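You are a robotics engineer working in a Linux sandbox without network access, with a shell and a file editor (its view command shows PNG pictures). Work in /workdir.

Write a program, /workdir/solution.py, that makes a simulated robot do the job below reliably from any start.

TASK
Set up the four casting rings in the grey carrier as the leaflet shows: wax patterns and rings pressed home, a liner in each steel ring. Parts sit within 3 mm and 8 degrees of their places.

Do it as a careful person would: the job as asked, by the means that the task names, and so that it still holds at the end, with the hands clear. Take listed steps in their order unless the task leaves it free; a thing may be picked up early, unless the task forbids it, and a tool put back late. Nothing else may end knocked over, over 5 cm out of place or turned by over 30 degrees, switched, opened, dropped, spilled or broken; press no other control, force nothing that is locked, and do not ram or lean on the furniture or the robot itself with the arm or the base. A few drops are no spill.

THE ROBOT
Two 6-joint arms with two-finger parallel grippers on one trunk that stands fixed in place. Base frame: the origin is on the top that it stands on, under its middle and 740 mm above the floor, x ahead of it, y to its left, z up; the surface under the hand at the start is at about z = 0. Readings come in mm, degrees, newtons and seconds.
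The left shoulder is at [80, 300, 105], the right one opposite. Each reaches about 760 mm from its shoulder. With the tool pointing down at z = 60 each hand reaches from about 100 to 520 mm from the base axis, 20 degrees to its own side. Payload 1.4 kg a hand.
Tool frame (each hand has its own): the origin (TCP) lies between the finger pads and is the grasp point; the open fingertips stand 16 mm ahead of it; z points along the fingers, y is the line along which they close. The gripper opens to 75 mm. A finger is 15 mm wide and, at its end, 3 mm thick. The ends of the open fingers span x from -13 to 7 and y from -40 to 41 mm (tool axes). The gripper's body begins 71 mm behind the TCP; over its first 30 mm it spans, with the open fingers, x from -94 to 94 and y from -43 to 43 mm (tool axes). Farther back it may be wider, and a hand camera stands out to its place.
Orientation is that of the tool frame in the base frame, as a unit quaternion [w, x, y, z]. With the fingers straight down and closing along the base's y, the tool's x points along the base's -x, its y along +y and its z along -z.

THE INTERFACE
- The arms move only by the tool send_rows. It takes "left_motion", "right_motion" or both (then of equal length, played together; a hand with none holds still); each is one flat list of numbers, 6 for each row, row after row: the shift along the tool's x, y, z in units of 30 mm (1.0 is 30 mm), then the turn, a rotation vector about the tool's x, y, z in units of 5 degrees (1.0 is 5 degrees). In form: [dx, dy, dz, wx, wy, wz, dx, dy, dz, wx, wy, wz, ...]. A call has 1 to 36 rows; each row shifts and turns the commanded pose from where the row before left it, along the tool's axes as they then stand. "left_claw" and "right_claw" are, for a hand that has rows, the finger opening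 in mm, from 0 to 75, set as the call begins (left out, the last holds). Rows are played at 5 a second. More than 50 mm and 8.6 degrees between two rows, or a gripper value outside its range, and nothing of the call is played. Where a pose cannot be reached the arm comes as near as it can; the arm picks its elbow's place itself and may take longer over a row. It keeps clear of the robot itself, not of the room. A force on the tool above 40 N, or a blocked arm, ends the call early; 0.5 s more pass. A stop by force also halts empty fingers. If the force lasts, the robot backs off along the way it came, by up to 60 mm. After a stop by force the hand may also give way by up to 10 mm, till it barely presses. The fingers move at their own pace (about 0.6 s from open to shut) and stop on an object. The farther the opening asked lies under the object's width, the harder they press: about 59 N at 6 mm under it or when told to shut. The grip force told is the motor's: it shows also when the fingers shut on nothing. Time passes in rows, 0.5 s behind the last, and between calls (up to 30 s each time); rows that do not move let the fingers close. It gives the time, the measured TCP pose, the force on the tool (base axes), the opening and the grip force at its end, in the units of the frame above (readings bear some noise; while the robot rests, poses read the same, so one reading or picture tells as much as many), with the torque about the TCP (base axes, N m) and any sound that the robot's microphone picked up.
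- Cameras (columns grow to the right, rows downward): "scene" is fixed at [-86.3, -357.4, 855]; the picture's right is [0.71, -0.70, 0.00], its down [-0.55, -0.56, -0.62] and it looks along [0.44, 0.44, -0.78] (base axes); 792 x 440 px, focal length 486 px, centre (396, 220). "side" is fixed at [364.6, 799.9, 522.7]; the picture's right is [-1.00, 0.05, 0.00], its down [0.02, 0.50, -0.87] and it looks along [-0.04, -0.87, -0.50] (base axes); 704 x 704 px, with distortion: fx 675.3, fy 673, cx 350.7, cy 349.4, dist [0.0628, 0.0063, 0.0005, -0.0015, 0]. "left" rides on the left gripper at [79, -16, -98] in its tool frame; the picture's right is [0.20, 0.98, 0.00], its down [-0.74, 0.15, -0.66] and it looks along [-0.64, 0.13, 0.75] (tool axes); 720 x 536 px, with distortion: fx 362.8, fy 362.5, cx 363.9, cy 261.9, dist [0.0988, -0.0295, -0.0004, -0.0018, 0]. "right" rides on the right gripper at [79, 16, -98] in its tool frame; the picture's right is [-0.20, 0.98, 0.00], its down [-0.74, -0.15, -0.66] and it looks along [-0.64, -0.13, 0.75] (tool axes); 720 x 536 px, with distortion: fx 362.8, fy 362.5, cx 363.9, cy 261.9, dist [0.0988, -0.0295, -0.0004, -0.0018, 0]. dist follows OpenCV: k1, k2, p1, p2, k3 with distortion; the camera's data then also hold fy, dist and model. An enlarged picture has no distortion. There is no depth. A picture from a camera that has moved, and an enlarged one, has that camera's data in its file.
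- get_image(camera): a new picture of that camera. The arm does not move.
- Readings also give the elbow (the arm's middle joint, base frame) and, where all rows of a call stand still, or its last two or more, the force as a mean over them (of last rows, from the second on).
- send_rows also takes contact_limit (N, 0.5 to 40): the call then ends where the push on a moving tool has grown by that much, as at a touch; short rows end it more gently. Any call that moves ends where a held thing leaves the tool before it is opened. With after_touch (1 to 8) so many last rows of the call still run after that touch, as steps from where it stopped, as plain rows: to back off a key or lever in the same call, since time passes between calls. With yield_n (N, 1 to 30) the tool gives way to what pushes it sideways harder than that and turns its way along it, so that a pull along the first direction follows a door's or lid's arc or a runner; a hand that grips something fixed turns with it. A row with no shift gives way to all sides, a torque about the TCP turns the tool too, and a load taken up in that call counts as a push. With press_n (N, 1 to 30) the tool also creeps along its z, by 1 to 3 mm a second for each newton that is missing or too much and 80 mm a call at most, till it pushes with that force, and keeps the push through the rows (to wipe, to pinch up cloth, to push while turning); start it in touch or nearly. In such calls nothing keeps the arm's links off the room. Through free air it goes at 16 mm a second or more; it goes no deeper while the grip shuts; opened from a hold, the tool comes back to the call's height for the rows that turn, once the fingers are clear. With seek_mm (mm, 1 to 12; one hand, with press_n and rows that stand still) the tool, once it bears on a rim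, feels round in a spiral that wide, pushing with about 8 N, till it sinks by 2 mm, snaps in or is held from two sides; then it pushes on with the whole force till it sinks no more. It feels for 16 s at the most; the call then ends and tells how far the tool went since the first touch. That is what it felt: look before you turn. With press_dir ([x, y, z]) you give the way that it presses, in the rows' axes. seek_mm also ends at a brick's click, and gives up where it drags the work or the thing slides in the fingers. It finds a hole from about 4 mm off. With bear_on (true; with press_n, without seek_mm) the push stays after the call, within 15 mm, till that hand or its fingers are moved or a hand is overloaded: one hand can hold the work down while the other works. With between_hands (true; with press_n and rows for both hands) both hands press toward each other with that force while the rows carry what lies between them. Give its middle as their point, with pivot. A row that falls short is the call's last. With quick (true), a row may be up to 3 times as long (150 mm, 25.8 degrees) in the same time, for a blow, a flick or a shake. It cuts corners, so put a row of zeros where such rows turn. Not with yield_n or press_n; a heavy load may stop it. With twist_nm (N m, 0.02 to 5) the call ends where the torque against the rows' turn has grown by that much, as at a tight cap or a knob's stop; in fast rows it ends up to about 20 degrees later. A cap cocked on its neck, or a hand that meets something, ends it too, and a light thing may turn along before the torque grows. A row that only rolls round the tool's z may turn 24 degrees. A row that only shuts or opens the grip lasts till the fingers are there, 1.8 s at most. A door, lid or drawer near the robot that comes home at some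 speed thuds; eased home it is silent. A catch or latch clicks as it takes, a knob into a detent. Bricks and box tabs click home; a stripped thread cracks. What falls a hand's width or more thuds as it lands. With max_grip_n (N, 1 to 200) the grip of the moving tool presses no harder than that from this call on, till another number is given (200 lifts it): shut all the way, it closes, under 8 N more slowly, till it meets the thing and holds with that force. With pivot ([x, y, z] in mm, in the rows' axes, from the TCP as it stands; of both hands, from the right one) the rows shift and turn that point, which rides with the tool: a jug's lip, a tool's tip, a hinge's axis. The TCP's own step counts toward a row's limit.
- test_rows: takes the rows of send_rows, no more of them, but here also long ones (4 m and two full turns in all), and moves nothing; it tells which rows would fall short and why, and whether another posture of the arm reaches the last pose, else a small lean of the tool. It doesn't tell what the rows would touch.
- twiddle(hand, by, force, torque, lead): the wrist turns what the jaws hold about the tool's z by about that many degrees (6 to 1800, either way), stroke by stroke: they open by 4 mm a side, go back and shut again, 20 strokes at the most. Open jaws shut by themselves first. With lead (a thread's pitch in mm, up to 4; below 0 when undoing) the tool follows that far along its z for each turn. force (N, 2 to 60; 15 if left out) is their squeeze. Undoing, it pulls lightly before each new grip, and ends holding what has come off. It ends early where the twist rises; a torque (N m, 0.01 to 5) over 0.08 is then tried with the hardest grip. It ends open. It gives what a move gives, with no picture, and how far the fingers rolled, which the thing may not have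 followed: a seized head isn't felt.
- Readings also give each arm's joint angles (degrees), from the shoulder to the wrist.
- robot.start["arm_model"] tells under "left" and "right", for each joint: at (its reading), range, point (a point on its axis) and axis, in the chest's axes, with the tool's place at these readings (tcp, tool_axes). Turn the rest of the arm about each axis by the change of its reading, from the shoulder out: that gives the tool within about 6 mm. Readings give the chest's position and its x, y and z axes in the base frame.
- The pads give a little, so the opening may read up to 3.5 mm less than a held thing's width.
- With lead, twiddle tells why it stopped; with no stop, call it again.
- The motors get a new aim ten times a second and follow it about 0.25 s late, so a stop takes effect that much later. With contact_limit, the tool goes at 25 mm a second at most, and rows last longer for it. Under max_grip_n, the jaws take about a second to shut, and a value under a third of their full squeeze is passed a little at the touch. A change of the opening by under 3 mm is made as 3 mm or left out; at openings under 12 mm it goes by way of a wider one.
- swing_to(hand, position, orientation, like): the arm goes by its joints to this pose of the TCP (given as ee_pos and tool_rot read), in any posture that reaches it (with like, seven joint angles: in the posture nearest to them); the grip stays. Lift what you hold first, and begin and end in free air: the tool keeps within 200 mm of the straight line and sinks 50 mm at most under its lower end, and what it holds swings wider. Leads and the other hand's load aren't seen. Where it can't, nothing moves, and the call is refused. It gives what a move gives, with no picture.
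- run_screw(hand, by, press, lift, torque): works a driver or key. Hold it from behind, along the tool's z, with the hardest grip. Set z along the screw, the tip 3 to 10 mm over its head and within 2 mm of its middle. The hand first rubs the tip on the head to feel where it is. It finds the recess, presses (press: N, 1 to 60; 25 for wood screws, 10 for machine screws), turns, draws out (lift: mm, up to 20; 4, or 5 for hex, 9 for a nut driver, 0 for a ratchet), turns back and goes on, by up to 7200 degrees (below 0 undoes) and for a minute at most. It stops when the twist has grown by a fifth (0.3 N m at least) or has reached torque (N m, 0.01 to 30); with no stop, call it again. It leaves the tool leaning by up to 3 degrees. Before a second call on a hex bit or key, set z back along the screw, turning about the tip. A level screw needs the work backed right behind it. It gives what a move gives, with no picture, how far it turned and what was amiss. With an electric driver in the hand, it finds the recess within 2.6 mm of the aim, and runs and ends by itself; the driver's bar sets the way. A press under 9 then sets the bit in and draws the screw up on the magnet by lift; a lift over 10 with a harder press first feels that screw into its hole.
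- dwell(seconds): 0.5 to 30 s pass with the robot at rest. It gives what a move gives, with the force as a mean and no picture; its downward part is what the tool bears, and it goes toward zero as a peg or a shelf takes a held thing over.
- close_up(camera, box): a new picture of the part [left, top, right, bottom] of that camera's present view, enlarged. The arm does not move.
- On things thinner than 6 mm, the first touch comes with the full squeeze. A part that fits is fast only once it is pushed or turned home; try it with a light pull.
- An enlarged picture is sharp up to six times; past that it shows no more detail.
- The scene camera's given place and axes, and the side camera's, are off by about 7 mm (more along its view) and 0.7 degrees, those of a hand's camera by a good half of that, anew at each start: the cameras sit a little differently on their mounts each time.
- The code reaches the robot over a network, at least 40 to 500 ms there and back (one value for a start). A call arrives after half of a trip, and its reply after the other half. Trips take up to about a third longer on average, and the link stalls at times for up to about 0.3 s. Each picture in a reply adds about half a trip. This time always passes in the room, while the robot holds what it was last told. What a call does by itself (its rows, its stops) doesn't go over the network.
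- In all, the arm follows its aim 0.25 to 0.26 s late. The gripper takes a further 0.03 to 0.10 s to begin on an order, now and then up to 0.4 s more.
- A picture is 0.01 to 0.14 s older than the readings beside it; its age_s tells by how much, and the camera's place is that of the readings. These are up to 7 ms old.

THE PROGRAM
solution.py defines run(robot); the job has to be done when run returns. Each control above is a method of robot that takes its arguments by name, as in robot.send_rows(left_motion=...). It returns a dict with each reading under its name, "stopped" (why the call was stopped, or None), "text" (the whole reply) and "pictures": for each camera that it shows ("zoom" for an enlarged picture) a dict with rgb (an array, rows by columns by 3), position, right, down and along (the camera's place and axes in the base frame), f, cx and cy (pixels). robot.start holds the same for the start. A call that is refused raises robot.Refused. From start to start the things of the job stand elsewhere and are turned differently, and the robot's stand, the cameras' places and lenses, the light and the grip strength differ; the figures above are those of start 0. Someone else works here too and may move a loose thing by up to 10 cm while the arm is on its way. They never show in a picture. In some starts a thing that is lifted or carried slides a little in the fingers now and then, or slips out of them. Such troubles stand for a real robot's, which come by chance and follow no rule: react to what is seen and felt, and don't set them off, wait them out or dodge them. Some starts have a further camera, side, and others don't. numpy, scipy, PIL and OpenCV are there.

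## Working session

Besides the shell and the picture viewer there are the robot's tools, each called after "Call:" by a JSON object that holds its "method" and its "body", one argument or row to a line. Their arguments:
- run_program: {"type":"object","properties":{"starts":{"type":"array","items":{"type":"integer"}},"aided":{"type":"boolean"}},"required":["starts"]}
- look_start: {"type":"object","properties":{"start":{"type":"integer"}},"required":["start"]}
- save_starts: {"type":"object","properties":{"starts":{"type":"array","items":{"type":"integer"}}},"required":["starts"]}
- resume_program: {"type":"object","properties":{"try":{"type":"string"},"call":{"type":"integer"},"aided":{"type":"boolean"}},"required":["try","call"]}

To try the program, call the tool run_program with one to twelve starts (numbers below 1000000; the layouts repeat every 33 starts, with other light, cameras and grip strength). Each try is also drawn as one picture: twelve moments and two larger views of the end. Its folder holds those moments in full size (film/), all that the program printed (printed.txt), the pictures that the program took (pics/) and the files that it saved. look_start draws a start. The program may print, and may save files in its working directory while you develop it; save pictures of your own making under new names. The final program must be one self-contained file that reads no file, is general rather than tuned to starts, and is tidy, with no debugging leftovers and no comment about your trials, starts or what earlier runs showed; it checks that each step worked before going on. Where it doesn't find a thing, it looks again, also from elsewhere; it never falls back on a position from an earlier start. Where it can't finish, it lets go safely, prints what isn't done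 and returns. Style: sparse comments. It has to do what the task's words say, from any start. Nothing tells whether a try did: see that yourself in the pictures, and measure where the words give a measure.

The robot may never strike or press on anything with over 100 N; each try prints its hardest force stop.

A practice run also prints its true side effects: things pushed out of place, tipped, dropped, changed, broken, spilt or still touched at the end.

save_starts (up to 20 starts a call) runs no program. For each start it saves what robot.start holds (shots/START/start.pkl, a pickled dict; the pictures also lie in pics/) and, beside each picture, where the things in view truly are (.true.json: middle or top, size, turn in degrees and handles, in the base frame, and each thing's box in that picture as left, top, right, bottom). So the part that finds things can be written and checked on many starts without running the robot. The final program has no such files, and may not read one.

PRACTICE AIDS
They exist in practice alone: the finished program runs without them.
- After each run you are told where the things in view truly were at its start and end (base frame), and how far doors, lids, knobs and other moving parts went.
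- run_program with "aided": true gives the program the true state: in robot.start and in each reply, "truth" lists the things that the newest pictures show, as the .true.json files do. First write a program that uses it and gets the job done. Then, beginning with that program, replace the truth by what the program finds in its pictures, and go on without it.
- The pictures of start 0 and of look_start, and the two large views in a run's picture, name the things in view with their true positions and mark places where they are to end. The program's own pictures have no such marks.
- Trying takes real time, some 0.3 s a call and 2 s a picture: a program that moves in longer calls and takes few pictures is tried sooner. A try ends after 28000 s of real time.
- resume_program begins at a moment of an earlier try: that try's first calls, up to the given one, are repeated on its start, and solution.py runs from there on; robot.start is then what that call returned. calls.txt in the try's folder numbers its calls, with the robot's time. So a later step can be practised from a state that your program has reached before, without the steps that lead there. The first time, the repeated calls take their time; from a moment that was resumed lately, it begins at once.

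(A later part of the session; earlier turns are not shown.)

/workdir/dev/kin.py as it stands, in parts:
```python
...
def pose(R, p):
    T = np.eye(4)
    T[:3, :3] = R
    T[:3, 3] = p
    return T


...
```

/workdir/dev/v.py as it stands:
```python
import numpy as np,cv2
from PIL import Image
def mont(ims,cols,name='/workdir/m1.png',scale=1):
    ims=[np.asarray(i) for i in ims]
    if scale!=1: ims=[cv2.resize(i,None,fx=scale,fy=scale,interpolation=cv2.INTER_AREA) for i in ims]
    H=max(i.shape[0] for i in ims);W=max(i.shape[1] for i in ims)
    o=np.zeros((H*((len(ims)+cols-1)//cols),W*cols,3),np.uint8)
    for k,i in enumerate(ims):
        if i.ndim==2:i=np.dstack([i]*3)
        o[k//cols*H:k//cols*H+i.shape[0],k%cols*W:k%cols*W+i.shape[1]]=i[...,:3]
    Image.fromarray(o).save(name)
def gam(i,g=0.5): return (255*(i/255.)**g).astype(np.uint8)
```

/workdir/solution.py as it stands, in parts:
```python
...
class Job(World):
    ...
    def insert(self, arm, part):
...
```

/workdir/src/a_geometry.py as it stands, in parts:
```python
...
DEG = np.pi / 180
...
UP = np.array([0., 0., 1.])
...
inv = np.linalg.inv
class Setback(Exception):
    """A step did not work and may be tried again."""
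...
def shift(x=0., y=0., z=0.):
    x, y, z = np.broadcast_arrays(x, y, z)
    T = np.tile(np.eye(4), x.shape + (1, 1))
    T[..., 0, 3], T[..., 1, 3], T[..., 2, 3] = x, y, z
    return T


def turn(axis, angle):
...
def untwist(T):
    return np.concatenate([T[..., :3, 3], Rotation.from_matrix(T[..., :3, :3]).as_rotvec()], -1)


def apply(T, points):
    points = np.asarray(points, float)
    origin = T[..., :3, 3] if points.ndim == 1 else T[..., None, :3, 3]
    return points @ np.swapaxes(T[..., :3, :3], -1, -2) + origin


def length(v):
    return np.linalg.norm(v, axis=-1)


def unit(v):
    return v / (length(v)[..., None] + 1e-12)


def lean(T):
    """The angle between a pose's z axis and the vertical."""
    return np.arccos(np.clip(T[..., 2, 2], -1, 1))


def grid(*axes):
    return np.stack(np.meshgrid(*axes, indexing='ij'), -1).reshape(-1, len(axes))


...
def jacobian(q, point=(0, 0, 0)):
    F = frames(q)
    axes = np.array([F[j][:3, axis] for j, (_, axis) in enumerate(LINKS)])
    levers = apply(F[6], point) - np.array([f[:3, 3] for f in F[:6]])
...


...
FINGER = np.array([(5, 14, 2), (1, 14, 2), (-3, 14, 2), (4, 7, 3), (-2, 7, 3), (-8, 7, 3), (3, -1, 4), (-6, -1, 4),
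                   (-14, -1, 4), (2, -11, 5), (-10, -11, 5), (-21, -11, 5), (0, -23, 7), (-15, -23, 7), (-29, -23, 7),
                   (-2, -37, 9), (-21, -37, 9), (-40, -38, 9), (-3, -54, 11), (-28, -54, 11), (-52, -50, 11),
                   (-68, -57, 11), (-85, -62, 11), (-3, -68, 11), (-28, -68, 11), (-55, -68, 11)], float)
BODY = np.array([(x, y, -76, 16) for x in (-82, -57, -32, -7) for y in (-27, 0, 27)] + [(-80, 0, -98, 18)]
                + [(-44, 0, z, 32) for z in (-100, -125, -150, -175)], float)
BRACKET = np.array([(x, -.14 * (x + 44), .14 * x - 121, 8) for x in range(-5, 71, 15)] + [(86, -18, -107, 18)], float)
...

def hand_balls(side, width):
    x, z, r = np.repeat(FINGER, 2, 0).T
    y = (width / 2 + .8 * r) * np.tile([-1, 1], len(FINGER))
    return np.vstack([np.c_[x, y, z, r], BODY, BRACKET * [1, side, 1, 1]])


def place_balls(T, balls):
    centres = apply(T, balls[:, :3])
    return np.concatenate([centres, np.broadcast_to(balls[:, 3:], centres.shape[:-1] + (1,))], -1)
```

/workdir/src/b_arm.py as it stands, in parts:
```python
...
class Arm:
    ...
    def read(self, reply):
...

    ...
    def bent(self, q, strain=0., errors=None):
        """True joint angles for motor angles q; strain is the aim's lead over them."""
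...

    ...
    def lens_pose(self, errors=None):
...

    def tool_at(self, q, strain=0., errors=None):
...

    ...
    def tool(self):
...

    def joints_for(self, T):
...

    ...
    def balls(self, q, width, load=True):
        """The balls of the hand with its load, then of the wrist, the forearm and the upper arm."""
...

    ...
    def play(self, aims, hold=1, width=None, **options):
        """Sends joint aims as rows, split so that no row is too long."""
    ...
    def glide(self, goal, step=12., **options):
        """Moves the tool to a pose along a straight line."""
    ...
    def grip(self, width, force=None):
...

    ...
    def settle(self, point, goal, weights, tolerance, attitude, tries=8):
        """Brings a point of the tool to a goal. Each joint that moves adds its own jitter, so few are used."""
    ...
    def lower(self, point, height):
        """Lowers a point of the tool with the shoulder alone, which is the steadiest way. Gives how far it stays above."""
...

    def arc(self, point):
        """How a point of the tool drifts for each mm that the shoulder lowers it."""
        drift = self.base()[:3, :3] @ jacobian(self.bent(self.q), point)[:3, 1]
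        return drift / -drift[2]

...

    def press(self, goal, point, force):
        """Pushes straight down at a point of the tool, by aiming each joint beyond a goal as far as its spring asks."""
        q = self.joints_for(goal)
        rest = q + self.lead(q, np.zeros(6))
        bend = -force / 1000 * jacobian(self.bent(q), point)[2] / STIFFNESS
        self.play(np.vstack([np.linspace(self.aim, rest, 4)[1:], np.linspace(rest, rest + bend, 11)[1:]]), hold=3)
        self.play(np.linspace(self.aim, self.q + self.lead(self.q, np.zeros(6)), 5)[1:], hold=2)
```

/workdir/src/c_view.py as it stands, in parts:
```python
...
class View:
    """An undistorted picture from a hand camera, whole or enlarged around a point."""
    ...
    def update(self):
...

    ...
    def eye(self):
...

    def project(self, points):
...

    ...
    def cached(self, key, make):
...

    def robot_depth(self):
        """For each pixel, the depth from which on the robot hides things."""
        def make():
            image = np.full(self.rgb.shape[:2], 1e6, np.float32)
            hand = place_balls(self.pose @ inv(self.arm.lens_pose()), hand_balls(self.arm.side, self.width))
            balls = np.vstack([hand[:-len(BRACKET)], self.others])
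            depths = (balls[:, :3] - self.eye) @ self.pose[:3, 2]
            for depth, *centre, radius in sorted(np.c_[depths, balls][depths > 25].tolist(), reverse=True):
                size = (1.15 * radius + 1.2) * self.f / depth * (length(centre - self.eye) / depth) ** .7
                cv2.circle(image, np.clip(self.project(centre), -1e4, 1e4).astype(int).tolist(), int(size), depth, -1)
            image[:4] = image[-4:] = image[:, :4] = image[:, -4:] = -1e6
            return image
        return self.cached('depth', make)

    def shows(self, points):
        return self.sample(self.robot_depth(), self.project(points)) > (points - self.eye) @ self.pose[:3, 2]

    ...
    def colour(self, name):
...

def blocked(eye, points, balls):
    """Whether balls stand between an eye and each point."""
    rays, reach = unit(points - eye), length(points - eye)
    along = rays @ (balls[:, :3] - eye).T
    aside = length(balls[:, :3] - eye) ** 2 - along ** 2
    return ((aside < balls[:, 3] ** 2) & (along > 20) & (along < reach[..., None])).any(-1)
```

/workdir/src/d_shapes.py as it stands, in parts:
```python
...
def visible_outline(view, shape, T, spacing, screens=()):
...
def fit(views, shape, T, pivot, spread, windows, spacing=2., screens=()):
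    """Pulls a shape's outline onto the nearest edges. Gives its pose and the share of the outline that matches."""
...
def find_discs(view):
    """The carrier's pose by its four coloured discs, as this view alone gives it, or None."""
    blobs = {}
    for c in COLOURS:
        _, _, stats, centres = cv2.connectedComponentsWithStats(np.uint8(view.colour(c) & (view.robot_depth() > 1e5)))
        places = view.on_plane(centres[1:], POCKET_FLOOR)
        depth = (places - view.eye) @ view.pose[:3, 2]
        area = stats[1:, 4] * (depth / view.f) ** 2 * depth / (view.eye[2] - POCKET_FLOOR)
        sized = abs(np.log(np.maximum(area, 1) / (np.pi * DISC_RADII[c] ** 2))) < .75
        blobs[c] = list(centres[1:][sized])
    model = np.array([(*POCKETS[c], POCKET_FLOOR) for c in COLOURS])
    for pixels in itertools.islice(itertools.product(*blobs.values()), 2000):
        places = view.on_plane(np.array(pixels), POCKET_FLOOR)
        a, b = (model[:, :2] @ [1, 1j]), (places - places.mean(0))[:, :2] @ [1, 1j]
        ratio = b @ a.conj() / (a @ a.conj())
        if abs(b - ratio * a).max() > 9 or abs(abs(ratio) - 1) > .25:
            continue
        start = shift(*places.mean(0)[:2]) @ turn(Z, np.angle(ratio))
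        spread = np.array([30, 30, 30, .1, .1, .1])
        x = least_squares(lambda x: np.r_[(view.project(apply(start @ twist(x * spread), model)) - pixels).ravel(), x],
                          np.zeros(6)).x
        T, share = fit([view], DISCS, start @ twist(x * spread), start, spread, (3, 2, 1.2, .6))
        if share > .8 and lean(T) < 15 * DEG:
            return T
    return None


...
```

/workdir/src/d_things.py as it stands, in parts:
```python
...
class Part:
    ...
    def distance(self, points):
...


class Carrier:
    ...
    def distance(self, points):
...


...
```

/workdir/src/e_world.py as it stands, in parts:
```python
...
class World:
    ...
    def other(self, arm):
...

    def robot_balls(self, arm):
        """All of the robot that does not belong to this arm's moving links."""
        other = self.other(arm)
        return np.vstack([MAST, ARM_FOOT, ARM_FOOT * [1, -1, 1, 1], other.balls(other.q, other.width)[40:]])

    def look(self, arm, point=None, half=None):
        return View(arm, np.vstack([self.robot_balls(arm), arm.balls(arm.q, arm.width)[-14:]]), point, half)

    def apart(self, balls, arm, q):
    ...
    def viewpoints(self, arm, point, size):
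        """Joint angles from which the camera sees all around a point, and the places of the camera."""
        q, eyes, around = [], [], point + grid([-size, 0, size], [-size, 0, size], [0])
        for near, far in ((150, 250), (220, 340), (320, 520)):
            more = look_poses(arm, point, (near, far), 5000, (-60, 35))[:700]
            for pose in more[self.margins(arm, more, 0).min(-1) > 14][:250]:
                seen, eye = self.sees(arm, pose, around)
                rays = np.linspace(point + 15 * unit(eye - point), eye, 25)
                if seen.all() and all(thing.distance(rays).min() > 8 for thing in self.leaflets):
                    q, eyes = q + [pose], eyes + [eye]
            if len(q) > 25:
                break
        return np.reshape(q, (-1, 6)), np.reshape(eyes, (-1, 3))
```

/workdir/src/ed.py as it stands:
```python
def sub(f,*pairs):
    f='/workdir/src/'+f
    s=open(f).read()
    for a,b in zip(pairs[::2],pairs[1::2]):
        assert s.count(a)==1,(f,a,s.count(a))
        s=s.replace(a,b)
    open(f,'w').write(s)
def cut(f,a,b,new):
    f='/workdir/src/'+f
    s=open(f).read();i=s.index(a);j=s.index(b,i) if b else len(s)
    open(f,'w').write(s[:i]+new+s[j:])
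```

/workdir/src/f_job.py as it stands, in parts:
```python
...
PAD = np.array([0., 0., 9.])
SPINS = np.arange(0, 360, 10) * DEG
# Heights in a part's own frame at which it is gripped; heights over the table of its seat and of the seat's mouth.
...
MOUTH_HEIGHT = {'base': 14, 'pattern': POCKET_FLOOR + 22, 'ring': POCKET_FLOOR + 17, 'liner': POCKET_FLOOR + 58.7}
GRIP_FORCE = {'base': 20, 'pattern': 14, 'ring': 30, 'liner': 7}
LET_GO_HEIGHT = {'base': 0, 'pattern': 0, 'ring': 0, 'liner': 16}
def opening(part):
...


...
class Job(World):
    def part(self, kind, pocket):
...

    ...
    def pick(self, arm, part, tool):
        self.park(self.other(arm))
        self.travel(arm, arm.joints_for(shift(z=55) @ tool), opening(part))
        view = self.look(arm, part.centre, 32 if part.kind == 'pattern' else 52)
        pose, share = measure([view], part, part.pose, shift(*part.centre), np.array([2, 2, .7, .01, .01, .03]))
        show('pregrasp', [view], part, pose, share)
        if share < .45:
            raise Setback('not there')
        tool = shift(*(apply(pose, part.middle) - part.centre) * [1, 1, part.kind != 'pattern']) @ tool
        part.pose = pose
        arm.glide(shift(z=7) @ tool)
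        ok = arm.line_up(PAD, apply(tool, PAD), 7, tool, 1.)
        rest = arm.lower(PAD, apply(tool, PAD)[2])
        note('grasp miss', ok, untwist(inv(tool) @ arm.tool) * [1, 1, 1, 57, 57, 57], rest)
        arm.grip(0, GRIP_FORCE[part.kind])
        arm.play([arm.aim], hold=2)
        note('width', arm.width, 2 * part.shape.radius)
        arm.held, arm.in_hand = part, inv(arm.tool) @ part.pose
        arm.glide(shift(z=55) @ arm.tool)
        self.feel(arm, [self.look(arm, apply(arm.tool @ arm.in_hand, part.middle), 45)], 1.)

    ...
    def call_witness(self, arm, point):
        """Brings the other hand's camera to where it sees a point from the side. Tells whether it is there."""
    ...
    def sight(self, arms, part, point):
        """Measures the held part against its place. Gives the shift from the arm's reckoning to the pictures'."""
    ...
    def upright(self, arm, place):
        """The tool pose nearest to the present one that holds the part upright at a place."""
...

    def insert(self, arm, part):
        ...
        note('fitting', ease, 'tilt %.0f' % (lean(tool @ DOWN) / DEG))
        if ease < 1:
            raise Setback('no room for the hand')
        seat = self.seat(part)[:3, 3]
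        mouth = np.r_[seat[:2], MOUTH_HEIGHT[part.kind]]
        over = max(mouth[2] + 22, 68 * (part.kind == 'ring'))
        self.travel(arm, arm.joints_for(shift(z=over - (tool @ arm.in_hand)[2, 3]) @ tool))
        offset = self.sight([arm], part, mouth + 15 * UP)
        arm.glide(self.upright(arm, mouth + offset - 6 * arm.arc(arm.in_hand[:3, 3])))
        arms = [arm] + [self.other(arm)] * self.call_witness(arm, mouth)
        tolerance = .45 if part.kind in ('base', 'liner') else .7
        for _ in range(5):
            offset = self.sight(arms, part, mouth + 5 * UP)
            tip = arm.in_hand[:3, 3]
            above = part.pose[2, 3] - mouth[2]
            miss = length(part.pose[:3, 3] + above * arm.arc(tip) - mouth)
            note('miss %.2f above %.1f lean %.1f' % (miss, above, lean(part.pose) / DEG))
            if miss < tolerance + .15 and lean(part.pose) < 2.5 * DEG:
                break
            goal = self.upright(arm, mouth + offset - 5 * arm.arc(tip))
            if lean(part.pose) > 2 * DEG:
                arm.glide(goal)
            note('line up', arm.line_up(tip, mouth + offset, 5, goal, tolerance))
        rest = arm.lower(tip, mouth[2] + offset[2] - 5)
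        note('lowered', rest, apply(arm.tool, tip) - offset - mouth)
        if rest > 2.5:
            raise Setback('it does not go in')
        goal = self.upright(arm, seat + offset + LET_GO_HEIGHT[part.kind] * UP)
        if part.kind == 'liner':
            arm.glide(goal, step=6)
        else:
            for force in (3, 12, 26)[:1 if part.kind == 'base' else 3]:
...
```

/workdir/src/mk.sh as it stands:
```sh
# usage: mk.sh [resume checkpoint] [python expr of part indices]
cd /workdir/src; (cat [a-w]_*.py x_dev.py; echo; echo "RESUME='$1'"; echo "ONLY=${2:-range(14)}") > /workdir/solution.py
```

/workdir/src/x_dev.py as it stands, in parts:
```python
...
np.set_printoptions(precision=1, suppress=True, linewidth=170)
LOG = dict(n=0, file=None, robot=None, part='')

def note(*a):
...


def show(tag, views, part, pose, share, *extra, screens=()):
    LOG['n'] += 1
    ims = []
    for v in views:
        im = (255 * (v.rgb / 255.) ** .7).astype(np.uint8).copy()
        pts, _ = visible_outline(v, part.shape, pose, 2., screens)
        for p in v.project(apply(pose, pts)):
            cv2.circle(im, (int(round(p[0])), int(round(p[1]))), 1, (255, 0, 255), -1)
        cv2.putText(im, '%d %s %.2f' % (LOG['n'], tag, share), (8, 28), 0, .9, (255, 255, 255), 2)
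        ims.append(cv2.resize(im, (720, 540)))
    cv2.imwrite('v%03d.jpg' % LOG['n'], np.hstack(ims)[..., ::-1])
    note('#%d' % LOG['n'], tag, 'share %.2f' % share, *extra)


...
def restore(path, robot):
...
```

Call:
{"method": "run_program", "body": {
  "starts": [0]
}}

```text
start 0: the program ran to its end; ended at 313 s after 122 calls; force stops 0; side effects: cr base red is still touched; picture: runs/016_start0/film.png
truly, at the start (base frame, mm): ring carrier middle [255.0, 19.0, 7.0], turned -95.0 degrees; red sprue base middle [139.0, 183.0, 11.0], turned 15.0 degrees; small ring liner middle [411.0, -13.0, 25.0], turned -34.0 degrees; green sprue base middle [348.0, 161.0, 11.0], turned -32.0 degrees; yellow sprue base middle [270.0, 302.0, 11.0], turned 79.0 degrees; blue sprue base middle [249.0, 145.0, 11.0], turned -90.0 degrees; large ring liner middle [410.0, -181.0, 25.0], turned -113.0 degrees; red wax pattern middle [361.0, 310.0, 4.0], turned -158.0 degrees; small steel ring middle [183.0, -115.0, 17.0], turned -75.0 degrees; green wax pattern middle [554.0, 286.0, 4.0], turned 41.0 degrees; green silicone ring middle [385.0, -84.0, 20.0], turned 52.0 degrees; yellow wax pattern middle [409.0, 51.0, 6.0], turned -55.0 degrees; yellow silicone ring middle [207.0, -226.0, 27.0], turned -127.0 degrees; blue wax pattern middle [440.0, 285.0, 7.0], turned 82.0 degrees; large steel ring middle [403.0, -268.0, 27.0], turned -160.0 degrees; green post middle [442.0, -338.0, 53.0], turned -90.0 degrees
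truly, at the end (base frame, mm): ring carrier middle [255.0, 19.0, 7.0], turned -95.0 degrees; red sprue base middle [222.0, 57.0, 34.0], turned -20.0 degrees; small ring liner middle [411.0, -13.0, 25.0], turned -34.0 degrees; green sprue base middle [348.0, 161.0, 11.0], turned -32.0 degrees; yellow sprue base middle [270.0, 302.0, 11.0], turned 79.0 degrees; blue sprue base middle [249.0, 145.0, 11.0], turned -90.0 degrees; large ring liner middle [410.0, -181.0, 25.0], turned -113.0 degrees; red wax pattern middle [361.0, 310.0, 4.0], turned -158.0 degrees; small steel ring middle [183.0, -115.0, 17.0], turned -75.0 degrees; green wax pattern middle [554.0, 286.0, 4.0], turned 41.0 degrees; green silicone ring middle [385.0, -84.0, 20.0], turned 52.0 degrees; yellow wax pattern middle [409.0, 51.0, 6.0], turned -55.0 degrees; yellow silicone ring middle [207.0, -226.0, 27.0], turned -127.0 degrees; blue wax pattern middle [440.0, 285.0, 7.0], turned 82.0 degrees; large steel ring middle [403.0, -268.0, 27.0], turned -160.0 degrees; wax stand middle [424.0, 185.0, 9.0], turned -90.0 degrees
red sprue base  "solution.py", line 1470, in install
    return self.insert(arm, part)
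           ~~~~~~~~~~~^^^^^^^^^^^
  File "solution.py", line 1415, in insert
    offset = self.sight(arms, part, mouth + 5 * UP)
  File "solution.py", line 1391, in sight
    raise Setback('lost it')
<run_path>.Setback: lost it
```

```bash
cd /workdir/runs/016_start0; cat log.txt | head -40; cat > /workdir/m.py <<'E'
import sys,cv2,glob,numpy as np
sys.path.insert(0,'/workdir/dev')
from v import mont
d=glob.glob('/workdir/runs/%s*'%sys.argv[1])[0];ims=[]
sc=float(sys.argv[2])
for n in sys.argv[3:]:
    im=cv2.imread(f'{d}/v{int(n):03d}.jpg')[...,::-1]
    ims+=[im[:,i:i+720] for i in range(0,im.shape[1],720)]
mont(ims,min(len(ims),int(2.05/sc)),scale=sc)
E
python3 /workdir/m.py 016 .5 1 2 3 4 5 6 7 8; wc -l solution.py
```

```text
[105] ===== red sprue base t=208
[109] #1 inspect share 0.87
[109] plan red sprue base worth 21.0 left tilt 0 False
[111] #2 pregrasp share 0.83
[114] grasp miss True [-1.2 -0.6 -0.5 -2.8  2.6  0.7] 0.55
[116] width 34.6 43.0
[118] #3 in hand share 0.54 [-1.7 -0.5  1.  -2.6 -0.2  0.1]
[118] fitting 14.98 tilt 3
[120] #4 anchor share 0.86 [ 0.1 -0.9 -0. ]
[120] #5 sight share 0.45 [ 0.   0.2  0.  -0.7 -0.  -0. ]
[122] #6 anchor share 0.93 [-0.1 -1.1  0.4]
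[122] #7 sight share 0.00 [-0. -0.  0.  0.  0. -0.]
[122] Traceback (most recent call last):
  File "solution.py", line 1558, in run
    w.install(part)
    ~~~~~~~~~^^^^^^
  File "solution.py", line 1470, in install
    return self.insert(arm, part)
           ~~~~~~~~~~~^^^^^^^^^^^
  File "solution.py", line 1415, in insert
    offset = self.sight(arms, part, mouth + 5 * UP)
  File "solution.py", line 1391, in sight
    raise Setback('lost it')
<run_path>.Setback: lost it

1566 solution.py[ WARN:0@0.035] global loadsave.cpp:275 findDecoder imread_('/workdir/runs/016_start0/v008.jpg'): can't open/read file: check file path/integrity
Traceback (most recent call last):
  File "/workdir/m.py", line 7, in <module>
    im=cv2.imread(f'{d}/v{int(n):03d}.jpg')[...,::-1]
       ~~~~~~~~~~~~~~~~~~~~~~~~~~~~~~~~~~~~^^^^^^^^^^
TypeError: 'NoneType' object is not subscriptable
```

View /workdir/m1.png

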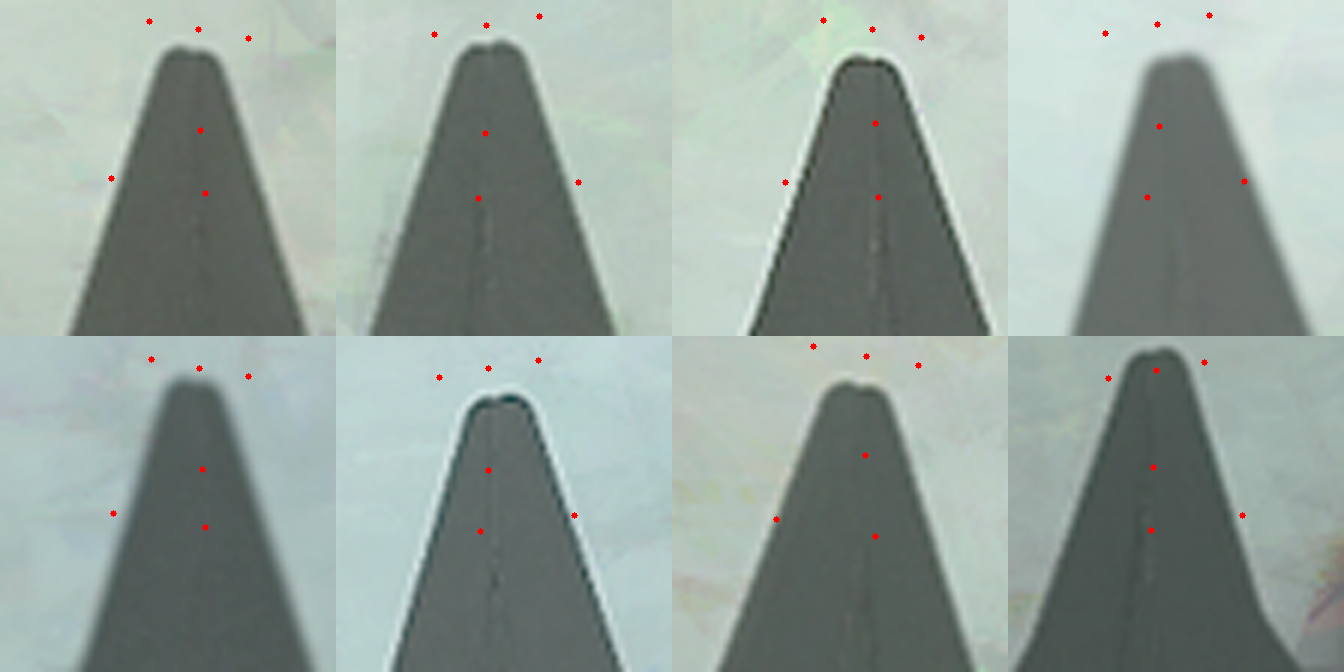

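```bash
cd /workdir; python3 /workdir/m.py 016 .5 1 2 3 4 5 6 7
```

```text
(no output)
```

View /workdir/m1.png

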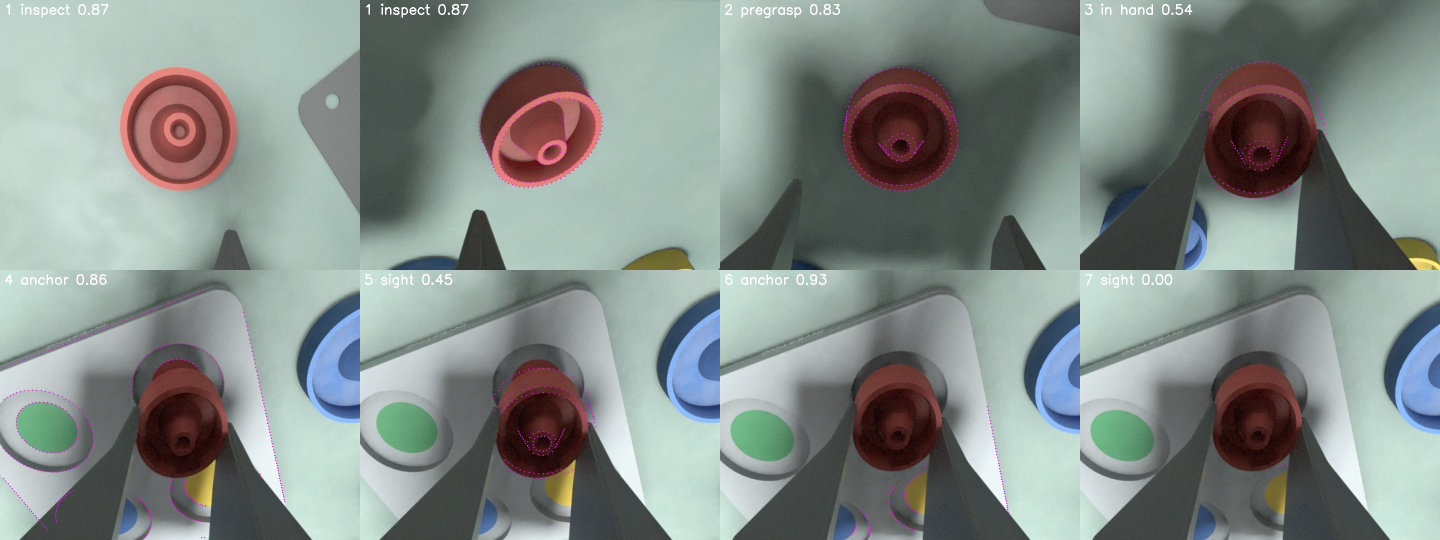

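```bash
cd /workdir/src; cat > /tmp/e.py <<'E'
import sys;sys.path.insert(0,'/workdir/src')
from ed import *
cut('c_view.py','    def robot_depth(self)','    def shows','''    def robot_depth(self):
        """For each pixel, the distance from which on the robot hides things."""
        def make():
            height, width = self.rgb.shape[:2]
            rays = unit(self.rays(grid(np.arange(1.5, height, 4), np.arange(1.5, width, 4))[:, ::-1]))
            hand = place_balls(self.pose @ inv(self.arm.lens_pose()), hand_balls(self.arm.side, self.width))
            image = hits(self.eye, rays, np.vstack([hand[:-len(BRACKET)], self.others]) * [1, 1, 1, 1.12] + [0, 0, 0, 1.2])
            image = image.reshape(-1, len(np.arange(1.5, width, 4)))
            image[[0, -1]] = image[:, [0, -1]] = 0
            return image
        return self.cached('depth', make)

''')
sub('c_view.py',"> (points - self.eye) @ self.pose[:3, 2]","> length(points - self.eye)")
cut('c_view.py','def blocked',None,'''def hits(eye, rays, balls):
    """How far each ray goes before it passes through a ball."""
    along = rays @ (balls[:, :3] - eye).T
    aside = length(balls[:, :3] - eye) ** 2 - along ** 2
    return np.where((aside < balls[:, 3] ** 2) & (along > 20), along, 1e6).min(-1)


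def blocked(eye, points, balls):
    return hits(eye, unit(points - eye), balls) < length(points - eye)
''')
sub('d_shapes.py',"np.uint8(view.colour(c) & (view.robot_depth() > 1e5))","np.uint8(view.colour(c) & clear)",
"    blobs = {}\n","    blobs, clear = {}, cv2.resize(view.robot_depth(), view.rgb.shape[1::-1], interpolation=cv2.INTER_NEAREST) > 1e5\n")
sub('e_world.py',"other.balls(other.q, other.width)[40:]])","other.balls(other.q, other.width, load=False)])",
"if seen.all() and all(thing.distance(rays)","if seen.sum() > 7 and all(thing.distance(rays)")
cut('b_arm.py','    def arc(self','    def press','''    def hover(self, goal, point, height):
        """The pose from which lowering a point by this height leads to a goal."""
        q = self.joints_for(goal)
        if np.isnan(q).any():
            raise Setback('out of reach')
        return self.tool_at(q + height / jacobian(self.bent(q), point)[2, 1] * np.eye(6)[1])

    def line_up(self, goal, point, height, tolerance, tries=8):
        """Brings a point of the tool to where lowering takes it to the goal. Tells whether it is there."""
        hover = self.hover(goal, point, height)
        drift = (apply(goal, point) - apply(hover, point)) / height
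        weights = np.array([[1, 0, drift[0]], [0, 1, drift[1]], [0, 0, .25 * tolerance]])
        if tries and length(untwist(inv(hover @ shift(*point)) @ self.tool @ shift(*point)) * [1, 1, 1, 120, 120, 40]) > 6:
            self.glide(hover)
        return self.settle(point, apply(hover, point), weights, tolerance, hover, tries)

''')
sub('f_job.py','''        arm.glide(shift(z=7) @ tool)
        ok = arm.line_up(PAD, apply(tool, PAD), 7, tool, 1.)
''','''        ok = arm.line_up(tool, PAD, 7, 1.)
''','''        arm.grip(0, GRIP_FORCE[part.kind])
        arm.play([arm.aim], hold=2)
''','''        for F in EXP.get(part.name, ()):
            arm.grip(0, F)
            arm.play([arm.aim], hold=5)
            note('F', F, arm.width, self.robot.last[arm.name + '_grip_force'])
            show('grip', [self.look(arm, part.centre, 40)], part, part.pose, 0)
        if part.name in EXP:
            arm.grip(opening(part), 200)
        arm.grip(0, GRIP_FORCE[part.kind])
        arm.play([arm.aim], hold=2)
''',"'base': 20,","'base': 3,",'SPINS = np',"EXP = {'red sprue base': (1, 2, 3, 5, 8), 'blue sprue base': (1, 2, 3, 5, 8)}\nSPINS = np")
cut('f_job.py','        arm.glide(self.upright(arm, mouth + offset - 6','        rest = arm.lower(tip','''        arm.glide(arm.hover(self.upright(arm, mouth + offset), arm.in_hand[:3, 3], 6))
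        arms = [arm] + [self.other(arm)] * self.call_witness(arm, mouth)
        tolerance = .45 if part.kind in ('base', 'liner') else .7
        for _ in range(5):
            offset = self.sight(arms, part, mouth + 5 * UP)
            tip, goal = arm.in_hand[:3, 3], self.upright(arm, mouth + offset)
            note('off hover', untwist(inv(arm.hover(goal, tip, 5) @ arm.in_hand) @ arm.tool @ arm.in_hand) * [1, 1, 1, 57, 57, 57])
            if arm.line_up(goal, tip, 5, tolerance + .15, tries=0) and lean(part.pose) < 3 * DEG:
                break
            note('line up', arm.line_up(goal, tip, 5, tolerance))
''')
E
python3 /tmp/e.py; sh mk.sh /workdir/runs/016_start0/ck105.pkl "range(4)"
```

```text
(no output)
```

Call:
{"method": "resume_program", "body": {
  "try": "016_start0",
  "call": 105
}}

```text
start 0: the program ran to its end; ended at 314 s after 40 calls; force stops 0; side effects: cr base red is still touched; picture: runs/017_start0/film.png
truly, at the start (base frame, mm): ring carrier middle [255.0, 19.0, 7.0], turned -95.0 degrees; red sprue base middle [139.0, 183.0, 11.0], turned 15.0 degrees; small ring liner middle [411.0, -13.0, 25.0], turned -34.0 degrees; green sprue base middle [348.0, 161.0, 11.0], turned -32.0 degrees; yellow sprue base middle [270.0, 302.0, 11.0], turned 79.0 degrees; blue sprue base middle [249.0, 145.0, 11.0], turned -90.0 degrees; large ring liner middle [410.0, -181.0, 25.0], turned -113.0 degrees; red wax pattern middle [361.0, 310.0, 4.0], turned -158.0 degrees; small steel ring middle [183.0, -115.0, 17.0], turned -75.0 degrees; green wax pattern middle [554.0, 286.0, 4.0], turned 41.0 degrees; green silicone ring middle [385.0, -84.0, 20.0], turned 52.0 degrees; yellow wax pattern middle [409.0,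 51.0, 6.0], turned -55.0 degrees; yellow silicone ring middle [207.0, -226.0, 27.0], turned -127.0 degrees; blue wax pattern middle [440.0, 285.0, 7.0], turned 82.0 degrees; large steel ring middle [403.0, -268.0, 27.0], turned -160.0 degrees; green post middle [442.0, -338.0, 53.0], turned -90.0 degrees
truly, at the end (base frame, mm): ring carrier middle [255.0, 19.0, 7.0], turned -95.0 degrees; red sprue base middle [225.0, 58.0, 30.0], turned 35.0 degrees; small ring liner middle [411.0, -13.0, 25.0], turned -34.0 degrees; green sprue base middle [348.0, 161.0, 11.0], turned -32.0 degrees; yellow sprue base middle [270.0, 302.0, 11.0], turned 79.0 degrees; blue sprue base middle [249.0, 145.0, 11.0], turned -90.0 degrees; large ring liner middle [410.0, -181.0, 25.0], turned -113.0 degrees; red wax pattern middle [361.0, 310.0, 4.0], turned -158.0 degrees; small steel ring middle [183.0, -115.0, 17.0], turned -75.0 degrees; green wax pattern middle [554.0, 286.0, 4.0], turned 41.0 degrees; green silicone ring middle [385.0, -84.0, 20.0], turned 52.0 degrees; yellow wax pattern middle [409.0, 51.0, 6.0], turned -55.0 degrees; yellow silicone ring middle [207.0, -226.0, 27.0], turned -127.0 degrees; blue wax pattern middle [440.0, 285.0, 7.0], turned 82.0 degrees; large steel ring middle [403.0, -268.0, 27.0], turned -160.0 degrees; wax stand middle [424.0, 185.0, 9.0], turned -90.0 degrees
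red sprue base  "solution.py", line 1478, in install
    return self.insert(arm, part)
           ~~~~~~~~~~~^^^^^^^^^^^
  File "solution.py", line 1428, in insert
    offset = self.sight(arms, part, mouth + 5 * UP)
  File "solution.py", line 1404, in sight
    raise Setback('lost it')
<run_path>.Setback: lost it
```

```bash
cd /workdir; grep -v "^  " runs/017_start0/log.txt | head -50; python3 m.py 017 .5 3 5 7 8 9 10 11 12 13 14
```

```text
[105] ===== red sprue base t=0
[109] #1 inspect share 0.83
[109] plan red sprue base worth 21.0 left tilt 0 False
[111] #2 pregrasp share 0.86
[113] grasp miss True [-0.2  0.2 -0.2 -0.2 -0.2 -0.3] 0.22
[115] F 1 40.2 3.7
[116] #3 grip share 0.00
[118] F 2 40.2 3.5
[119] #4 grip share 0.00
[121] F 3 40.0 3.5
[122] #5 grip share 0.00
[124] F 5 40.0 3.6
[125] #6 grip share 0.00
[127] F 8 37.0 10.0
[128] #7 grip share 0.00
[131] width 39.8 43.0
[133] #8 in hand share 0.57 [  4.8   0.    0.2   0.5 -11.    0.1]
[133] fitting 14.66 tilt 11
[135] #9 anchor share 0.78 [ 0.1 -0.8  0.3]
[135] #10 sight share 0.47 [ 0.4 -0.3 -0.4 -0.2 -0.8 -0.1]
[138] witness [  95.1 -218.9  120.9] 0.37
[139] #11 anchor share 0.77 [ 0.2 -1.5  1.3]
[140] #12 anchor share 0.79 [-0.3 -0.6  0.5]
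[140] #13 sight share 0.41 [-2.2 -0.1 -0.8  0.  -0.3 -0.3]
[140] off hover [ 2.2  1.4  0.4  0.4 -0.7  0. ]
[143] line up True
[144] #14 anchor share 0.78 [ 0.4 -0.6  0.4]
[145] #15 anchor share 0.79 [ 0.4 -0.5  1. ]
[145] #16 sight share 0.38 [-1.7  0.5 -0.7  0.4  2.7 -0. ]
[145] Traceback (most recent call last):
<run_path>.Setback: lost it
```

View /workdir/m1.png

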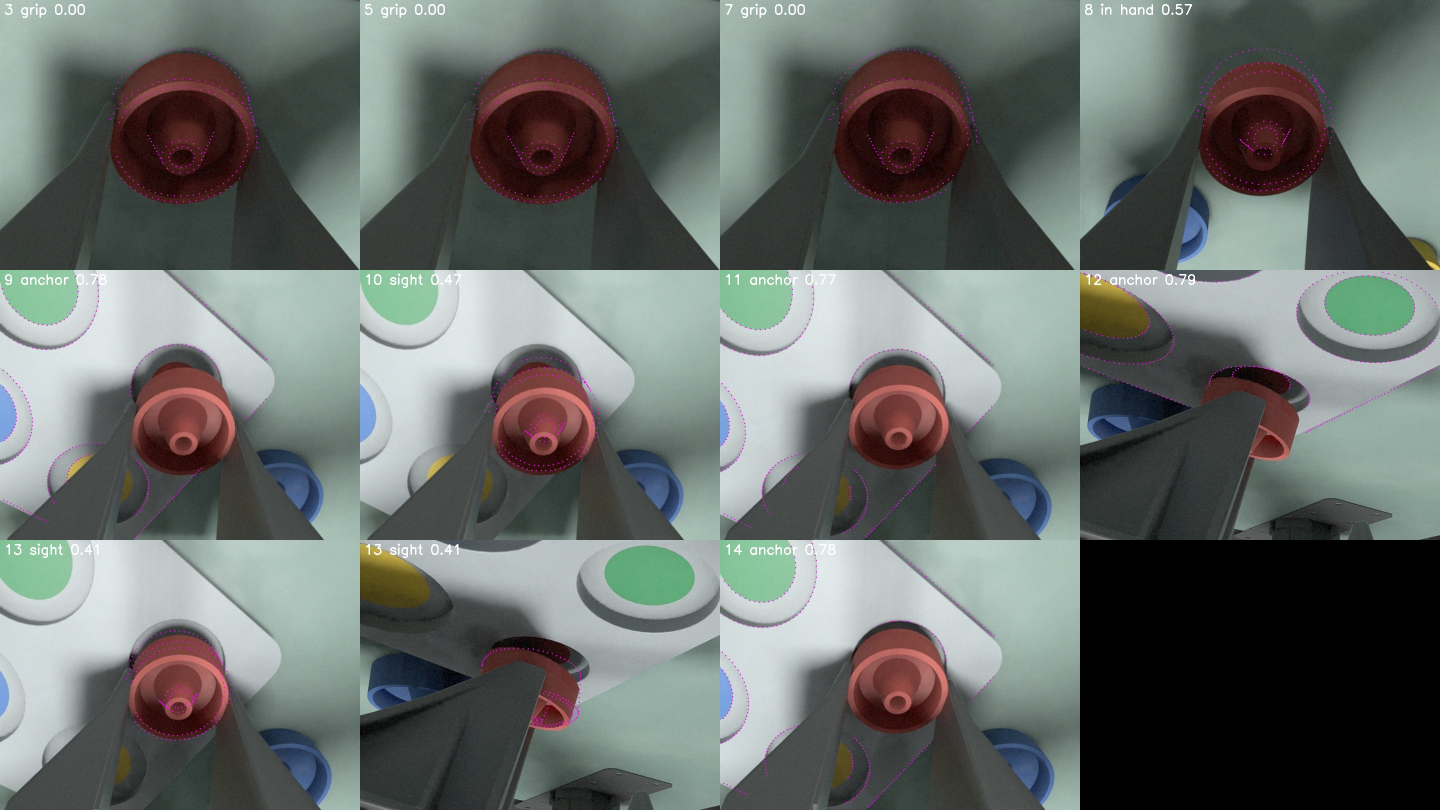

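```bash
cd /workdir/src; cat > /tmp/e.py <<'E'
import sys;sys.path.insert(0,'/workdir/src')
from ed import *
cut('a_geometry.py','def hand_balls','def place_balls','''FINGER_FILLING = np.array([(x, 16 - back, r) for back in 11 * 1.14 ** np.arange(14) - 10 for r in [1.4 + .14 * back]
                           for x in np.linspace(7 - r, r - 5 - .82 * back, 7)])


def finger_balls(finger, width):
    x, z, r = np.repeat(finger, 2, 0).T
    return np.c_[x, (width / 2 + .8 * r) * np.tile([-1, 1], len(finger)), z, r]


def hand_balls(side, width):
    return np.vstack([finger_balls(FINGER, width), BODY, BRACKET * [1, side, 1, 1]])


''')
sub('c_view.py','''            hand = place_balls(self.pose @ inv(self.arm.lens_pose()), hand_balls(self.arm.side, self.width))
            image = hits(self.eye, rays, np.vstack([hand[:-len(BRACKET)], self.others]) * [1, 1, 1, 1.12] + [0, 0, 0, 1.2])
''','''            hand = np.vstack([finger_balls(np.vstack([FINGER_FILLING, FINGER[12:]]), self.width), BODY])
            hand = place_balls(self.pose @ inv(self.arm.lens_pose()), hand)
            image = hits(self.eye, rays, np.vstack([hand, self.others]) * [1, 1, 1, 1.12] + [0, 0, 0, .8])
''','''    along = rays @ (balls[:, :3] - eye).T
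    aside = length(balls[:, :3] - eye) ** 2 - along ** 2
    return np.where((aside < balls[:, 3] ** 2) & (along > 20), along, 1e6).min(-1)
''','''    along = np.float32(rays) @ np.float32(balls[:, :3] - eye).T
    least = np.sqrt(np.maximum(length(balls[:, :3] - eye) ** 2 - balls[:, 3] ** 2, 400), dtype=np.float32)
    return np.where(along > least, along, np.float32(1e6)).min(-1)
''')
sub('e_world.py','''        return View(arm, np.vstack([self.robot_balls(arm), arm.balls(arm.q, arm.width)[-14:]]), point, half)
''','''        other = self.other(arm)
        fingers = place_balls(other.tool, finger_balls(FINGER_FILLING, other.width))
        return View(arm, np.vstack([self.robot_balls(arm), fingers, arm.balls(arm.q, arm.width)[-14:]]), point, half)
''')
sub('x_dev.py',"    note('#%d' % LOG['n'], tag,","""    if SAVE:
        pickle.dump(dict(views=[{k: (v.name if k == 'arm' else v) for k, v in v.__dict__.items() if k != 'cache'} for v in views], pose=pose, name=getattr(part, 'name', 'carrier'),
                     screens=[(p.name, p.pose) for p in screens], extra=extra), open('v%03d.pkl' % LOG['n'], 'wb'))
    note('#%d' % LOG['n'], tag,""","LOG = dict","SAVE = True\nLOG = dict")
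sub('f_job.py',"EXP = {'red sprue base': (1, 2, 3, 5, 8), 'blue sprue base': (1, 2, 3, 5, 8)}","EXP = {'red sprue base': (3, 8, 20)}",
'''        for F in EXP.get(part.name, ()):
''','''        for F in EXP.get(part.name, ()):
''','''        if part.name in EXP:
            arm.grip(opening(part), 200)
''','''        if part.name in EXP:
            raise Setback('exp')
''')
E
python3 /tmp/e.py; sh mk.sh /workdir/runs/016_start0/ck105.pkl "range(4)"
cat > fake.py <<'E'
import pickle,glob,sys
sys.path.insert(0,'/workdir/dev')
from v import mont,gam
for f in sorted(glob.glob('/workdir/src/[a-x]_*.py')): exec(compile(open(f).read(),f,'exec'))
np.set_printoptions(precision=2,suppress=True,linewidth=170)
def note(*a): print(*[round(float(x),2) if isinstance(x,(float,np.floating)) else x for x in a])
class Fake:
    class Refused(Exception):pass
    def __init__(s,start): s.start=start
def load(path,errors=True):
    d=pickle.load(open(path,'rb'));w=Job(Fake(d['start']))
    if errors:
        for a,e in zip(w.arms,d['errors']):a.errors=e
    for v in d['views']:
        o=View.__new__(View);o.__dict__.update(v);o.arm=w.arms[v['hand']=='right'];o.cache={};w.views.append(o)
    w.data=d;w.truth={t['name']:t for t in d['start'].get('truth',[])}
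    return w
def rundir(run): return glob.glob('/workdir/runs/%s*'%run)[0]
def world(run,call=None):
    cks=sorted(int(f.split('ck')[-1][:-4]) for f in glob.glob(rundir(run)+'/ck*.pkl'))
    return restore(rundir(run)+'/ck%d.pkl'%(call or cks[0]),Fake(None))
def shot(w,run,n):
    d=pickle.load(open(rundir(run)+'/v%03d.pkl'%n,'rb'));V=[]
    for v in d['views']:
        o=View.__new__(View);o.__dict__.update(v);o.arm=w.arms[v['arm']=='right'];o.cache={};V.append(o)
    P={p.name:p for p in w.parts};P['carrier']=w.carrier;S=[]
    for name,pose in d['screens']:P[name].pose=pose;S.append(P[name])
    return V,P[d['name']],d['pose'],S
def draw(v,shape,T,screens=(),g=.6):
    im=gam(v.rgb,g).copy();pts,_=visible_outline(v,shape,T,2.,screens)
    for p in v.project(apply(T,pts)):cv2.circle(im,(int(round(p[0]*8)),int(round(p[1]*8))),10,(255,0,255),-1,cv2.LINE_AA,3)
    return im
E
```

```text
(no output)
```

Call:
{"method": "resume_program", "body": {
  "try": "016_start0",
  "call": 105
}}

```text
start 0: the program ran to its end; ended at 283 s after 17 calls; force stops 0; side effects: cr base red is still touched; picture: runs/018_start0/film.png
truly, at the start (base frame, mm): ring carrier middle [255.0, 19.0, 7.0], turned -95.0 degrees; red sprue base middle [139.0, 183.0, 11.0], turned 15.0 degrees; small ring liner middle [411.0, -13.0, 25.0], turned -34.0 degrees; green sprue base middle [348.0, 161.0, 11.0], turned -32.0 degrees; yellow sprue base middle [270.0, 302.0, 11.0], turned 79.0 degrees; blue sprue base middle [249.0, 145.0, 11.0], turned -90.0 degrees; large ring liner middle [410.0, -181.0, 25.0], turned -113.0 degrees; red wax pattern middle [361.0, 310.0, 4.0], turned -158.0 degrees; small steel ring middle [183.0, -115.0, 17.0], turned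 -75.0 degrees; green wax pattern middle [554.0, 286.0, 4.0], turned 41.0 degrees; green silicone ring middle [385.0, -84.0, 20.0], turned 52.0 degrees; yellow wax pattern middle [409.0, 51.0, 6.0], turned -55.0 degrees; yellow silicone ring middle [207.0, -226.0, 27.0], turned -127.0 degrees; blue wax pattern middle [440.0, 285.0, 7.0], turned 82.0 degrees; large steel ring middle [403.0, -268.0, 27.0], turned -160.0 degrees; green post middle [442.0, -338.0, 53.0], turned -90.0 degrees
truly, at the end (base frame, mm): ring carrier middle [255.0, 19.0, 7.0], turned -95.0 degrees; red sprue base middle [139.0, 183.0, 11.0], turned 13.0 degrees; small ring liner middle [411.0, -13.0, 25.0], turned -34.0 degrees; green sprue base middle [348.0, 161.0, 11.0], turned -32.0 degrees; yellow sprue base middle [270.0, 302.0, 11.0], turned 79.0 degrees; blue sprue base middle [249.0, 145.0, 11.0], turned -90.0 degrees; large ring liner middle [410.0, -181.0, 25.0], turned -113.0 degrees; red wax pattern middle [361.0, 310.0, 4.0], turned -158.0 degrees; small steel ring middle [183.0, -115.0, 17.0], turned -75.0 degrees; green wax pattern middle [554.0, 286.0, 4.0], turned 41.0 degrees; green silicone ring middle [385.0, -84.0, 20.0], turned 52.0 degrees; yellow wax pattern middle [409.0, 51.0, 6.0], turned -55.0 degrees; yellow silicone ring middle [207.0, -226.0, 27.0], turned -127.0 degrees; blue wax pattern middle [440.0, 285.0, 7.0], turned 82.0 degrees; large steel ring middle [403.0, -268.0, 27.0], turned -160.0 degrees; wax stand middle [424.0, 185.0, 9.0], turned -90.0 degrees
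red sprue base most recent call last):
  File "solution.py", line 1580, in run
    w.install(part)
    ~~~~~~~~~^^^^^^
  File "solution.py", line 1486, in install
    self.pick(arm, part, tool)
    ~~~~~~~~~^^^^^^^^^^^^^^^^^
  File "solution.py", line 1349, in pick
    raise Setback('exp')
<run_path>.Setback: exp
```

```bash
cd /workdir; grep -v "^  " runs/018_start0/log.txt | head -50; cat > /tmp/t.py <<'E'
exec(open('/workdir/src/fake.py').read())
w=world('018');ims=[]
for n in (3,4,5):
    V,p,T,S=shot(w,'018',n);v=V[0];tool=v.pose@inv(v.arm.lens_pose())
    T=T@turn(Z,np.arctan2(*(inv(T)@tool)[[1,0],1])-np.pi/2)
    T[:3,3]+=tool[:3,1]*((tool[:3,3]-p.middle-T[:3,3])@tool[:3,1])
    res=[]
    for dx in np.arange(-1,4,.5):
      for dy in np.arange(0,9,.5):
        Sq=np.diag([1+dx/43,1-dy/43,1,1])
        T2,sh=fit(V,p.shape,T@Sq,shift(*T[:3,3]),[1,1,.5,.01,.01,.01],(1.5,.7,.3),1.5)
        res.append((sh,dx,dy,T2))
    res.sort(key=lambda r:-r[0]);print(v.width,[tuple(np.round(r[:3],2)) for r in res[:4]])
    ims.append(draw(v,p.shape,res[0][3],g=.45))
mont(ims[::2],2)
E
python3 /tmp/t.py | sed 's/np.float64//g'
```

```text
[105] ===== red sprue base t=0
[109] #1 inspect share 0.60
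[109] plan red sprue base worth 21.0 left tilt 0 False
[111] #2 pregrasp share 0.85
[113] grasp miss True [-0.6  0.6 -0.2 -0.2 -0.4 -0.2] 0.18
[115] F 3 38.8 6.2
[116] #3 grip share 0.00
[118] F 8 38.8 5.6
[119] #4 grip share 0.00
[121] F 20 34.4 16.6
[122] #5 grip share 0.00
[122] Traceback (most recent call last):
<run_path>.Setback: exp

38.8 [((0.81), (0.0), (3.0)), ((0.8), (-1.0), (3.5)), ((0.8), (0.0), (3.5)), ((0.79), (1.0), (3.0))]
38.8 [((0.83), (0.0), (3.0)), ((0.8), (-0.5), (3.0)), ((0.8), (-1.0), (3.5)), ((0.79), (0.5), (3.0))]
34.4 [((0.83), (0.0), (7.0)), ((0.83), (-0.5), (7.5)), ((0.81), (-1.0), (7.5)), ((0.79), (-0.5), (7.0))]
```

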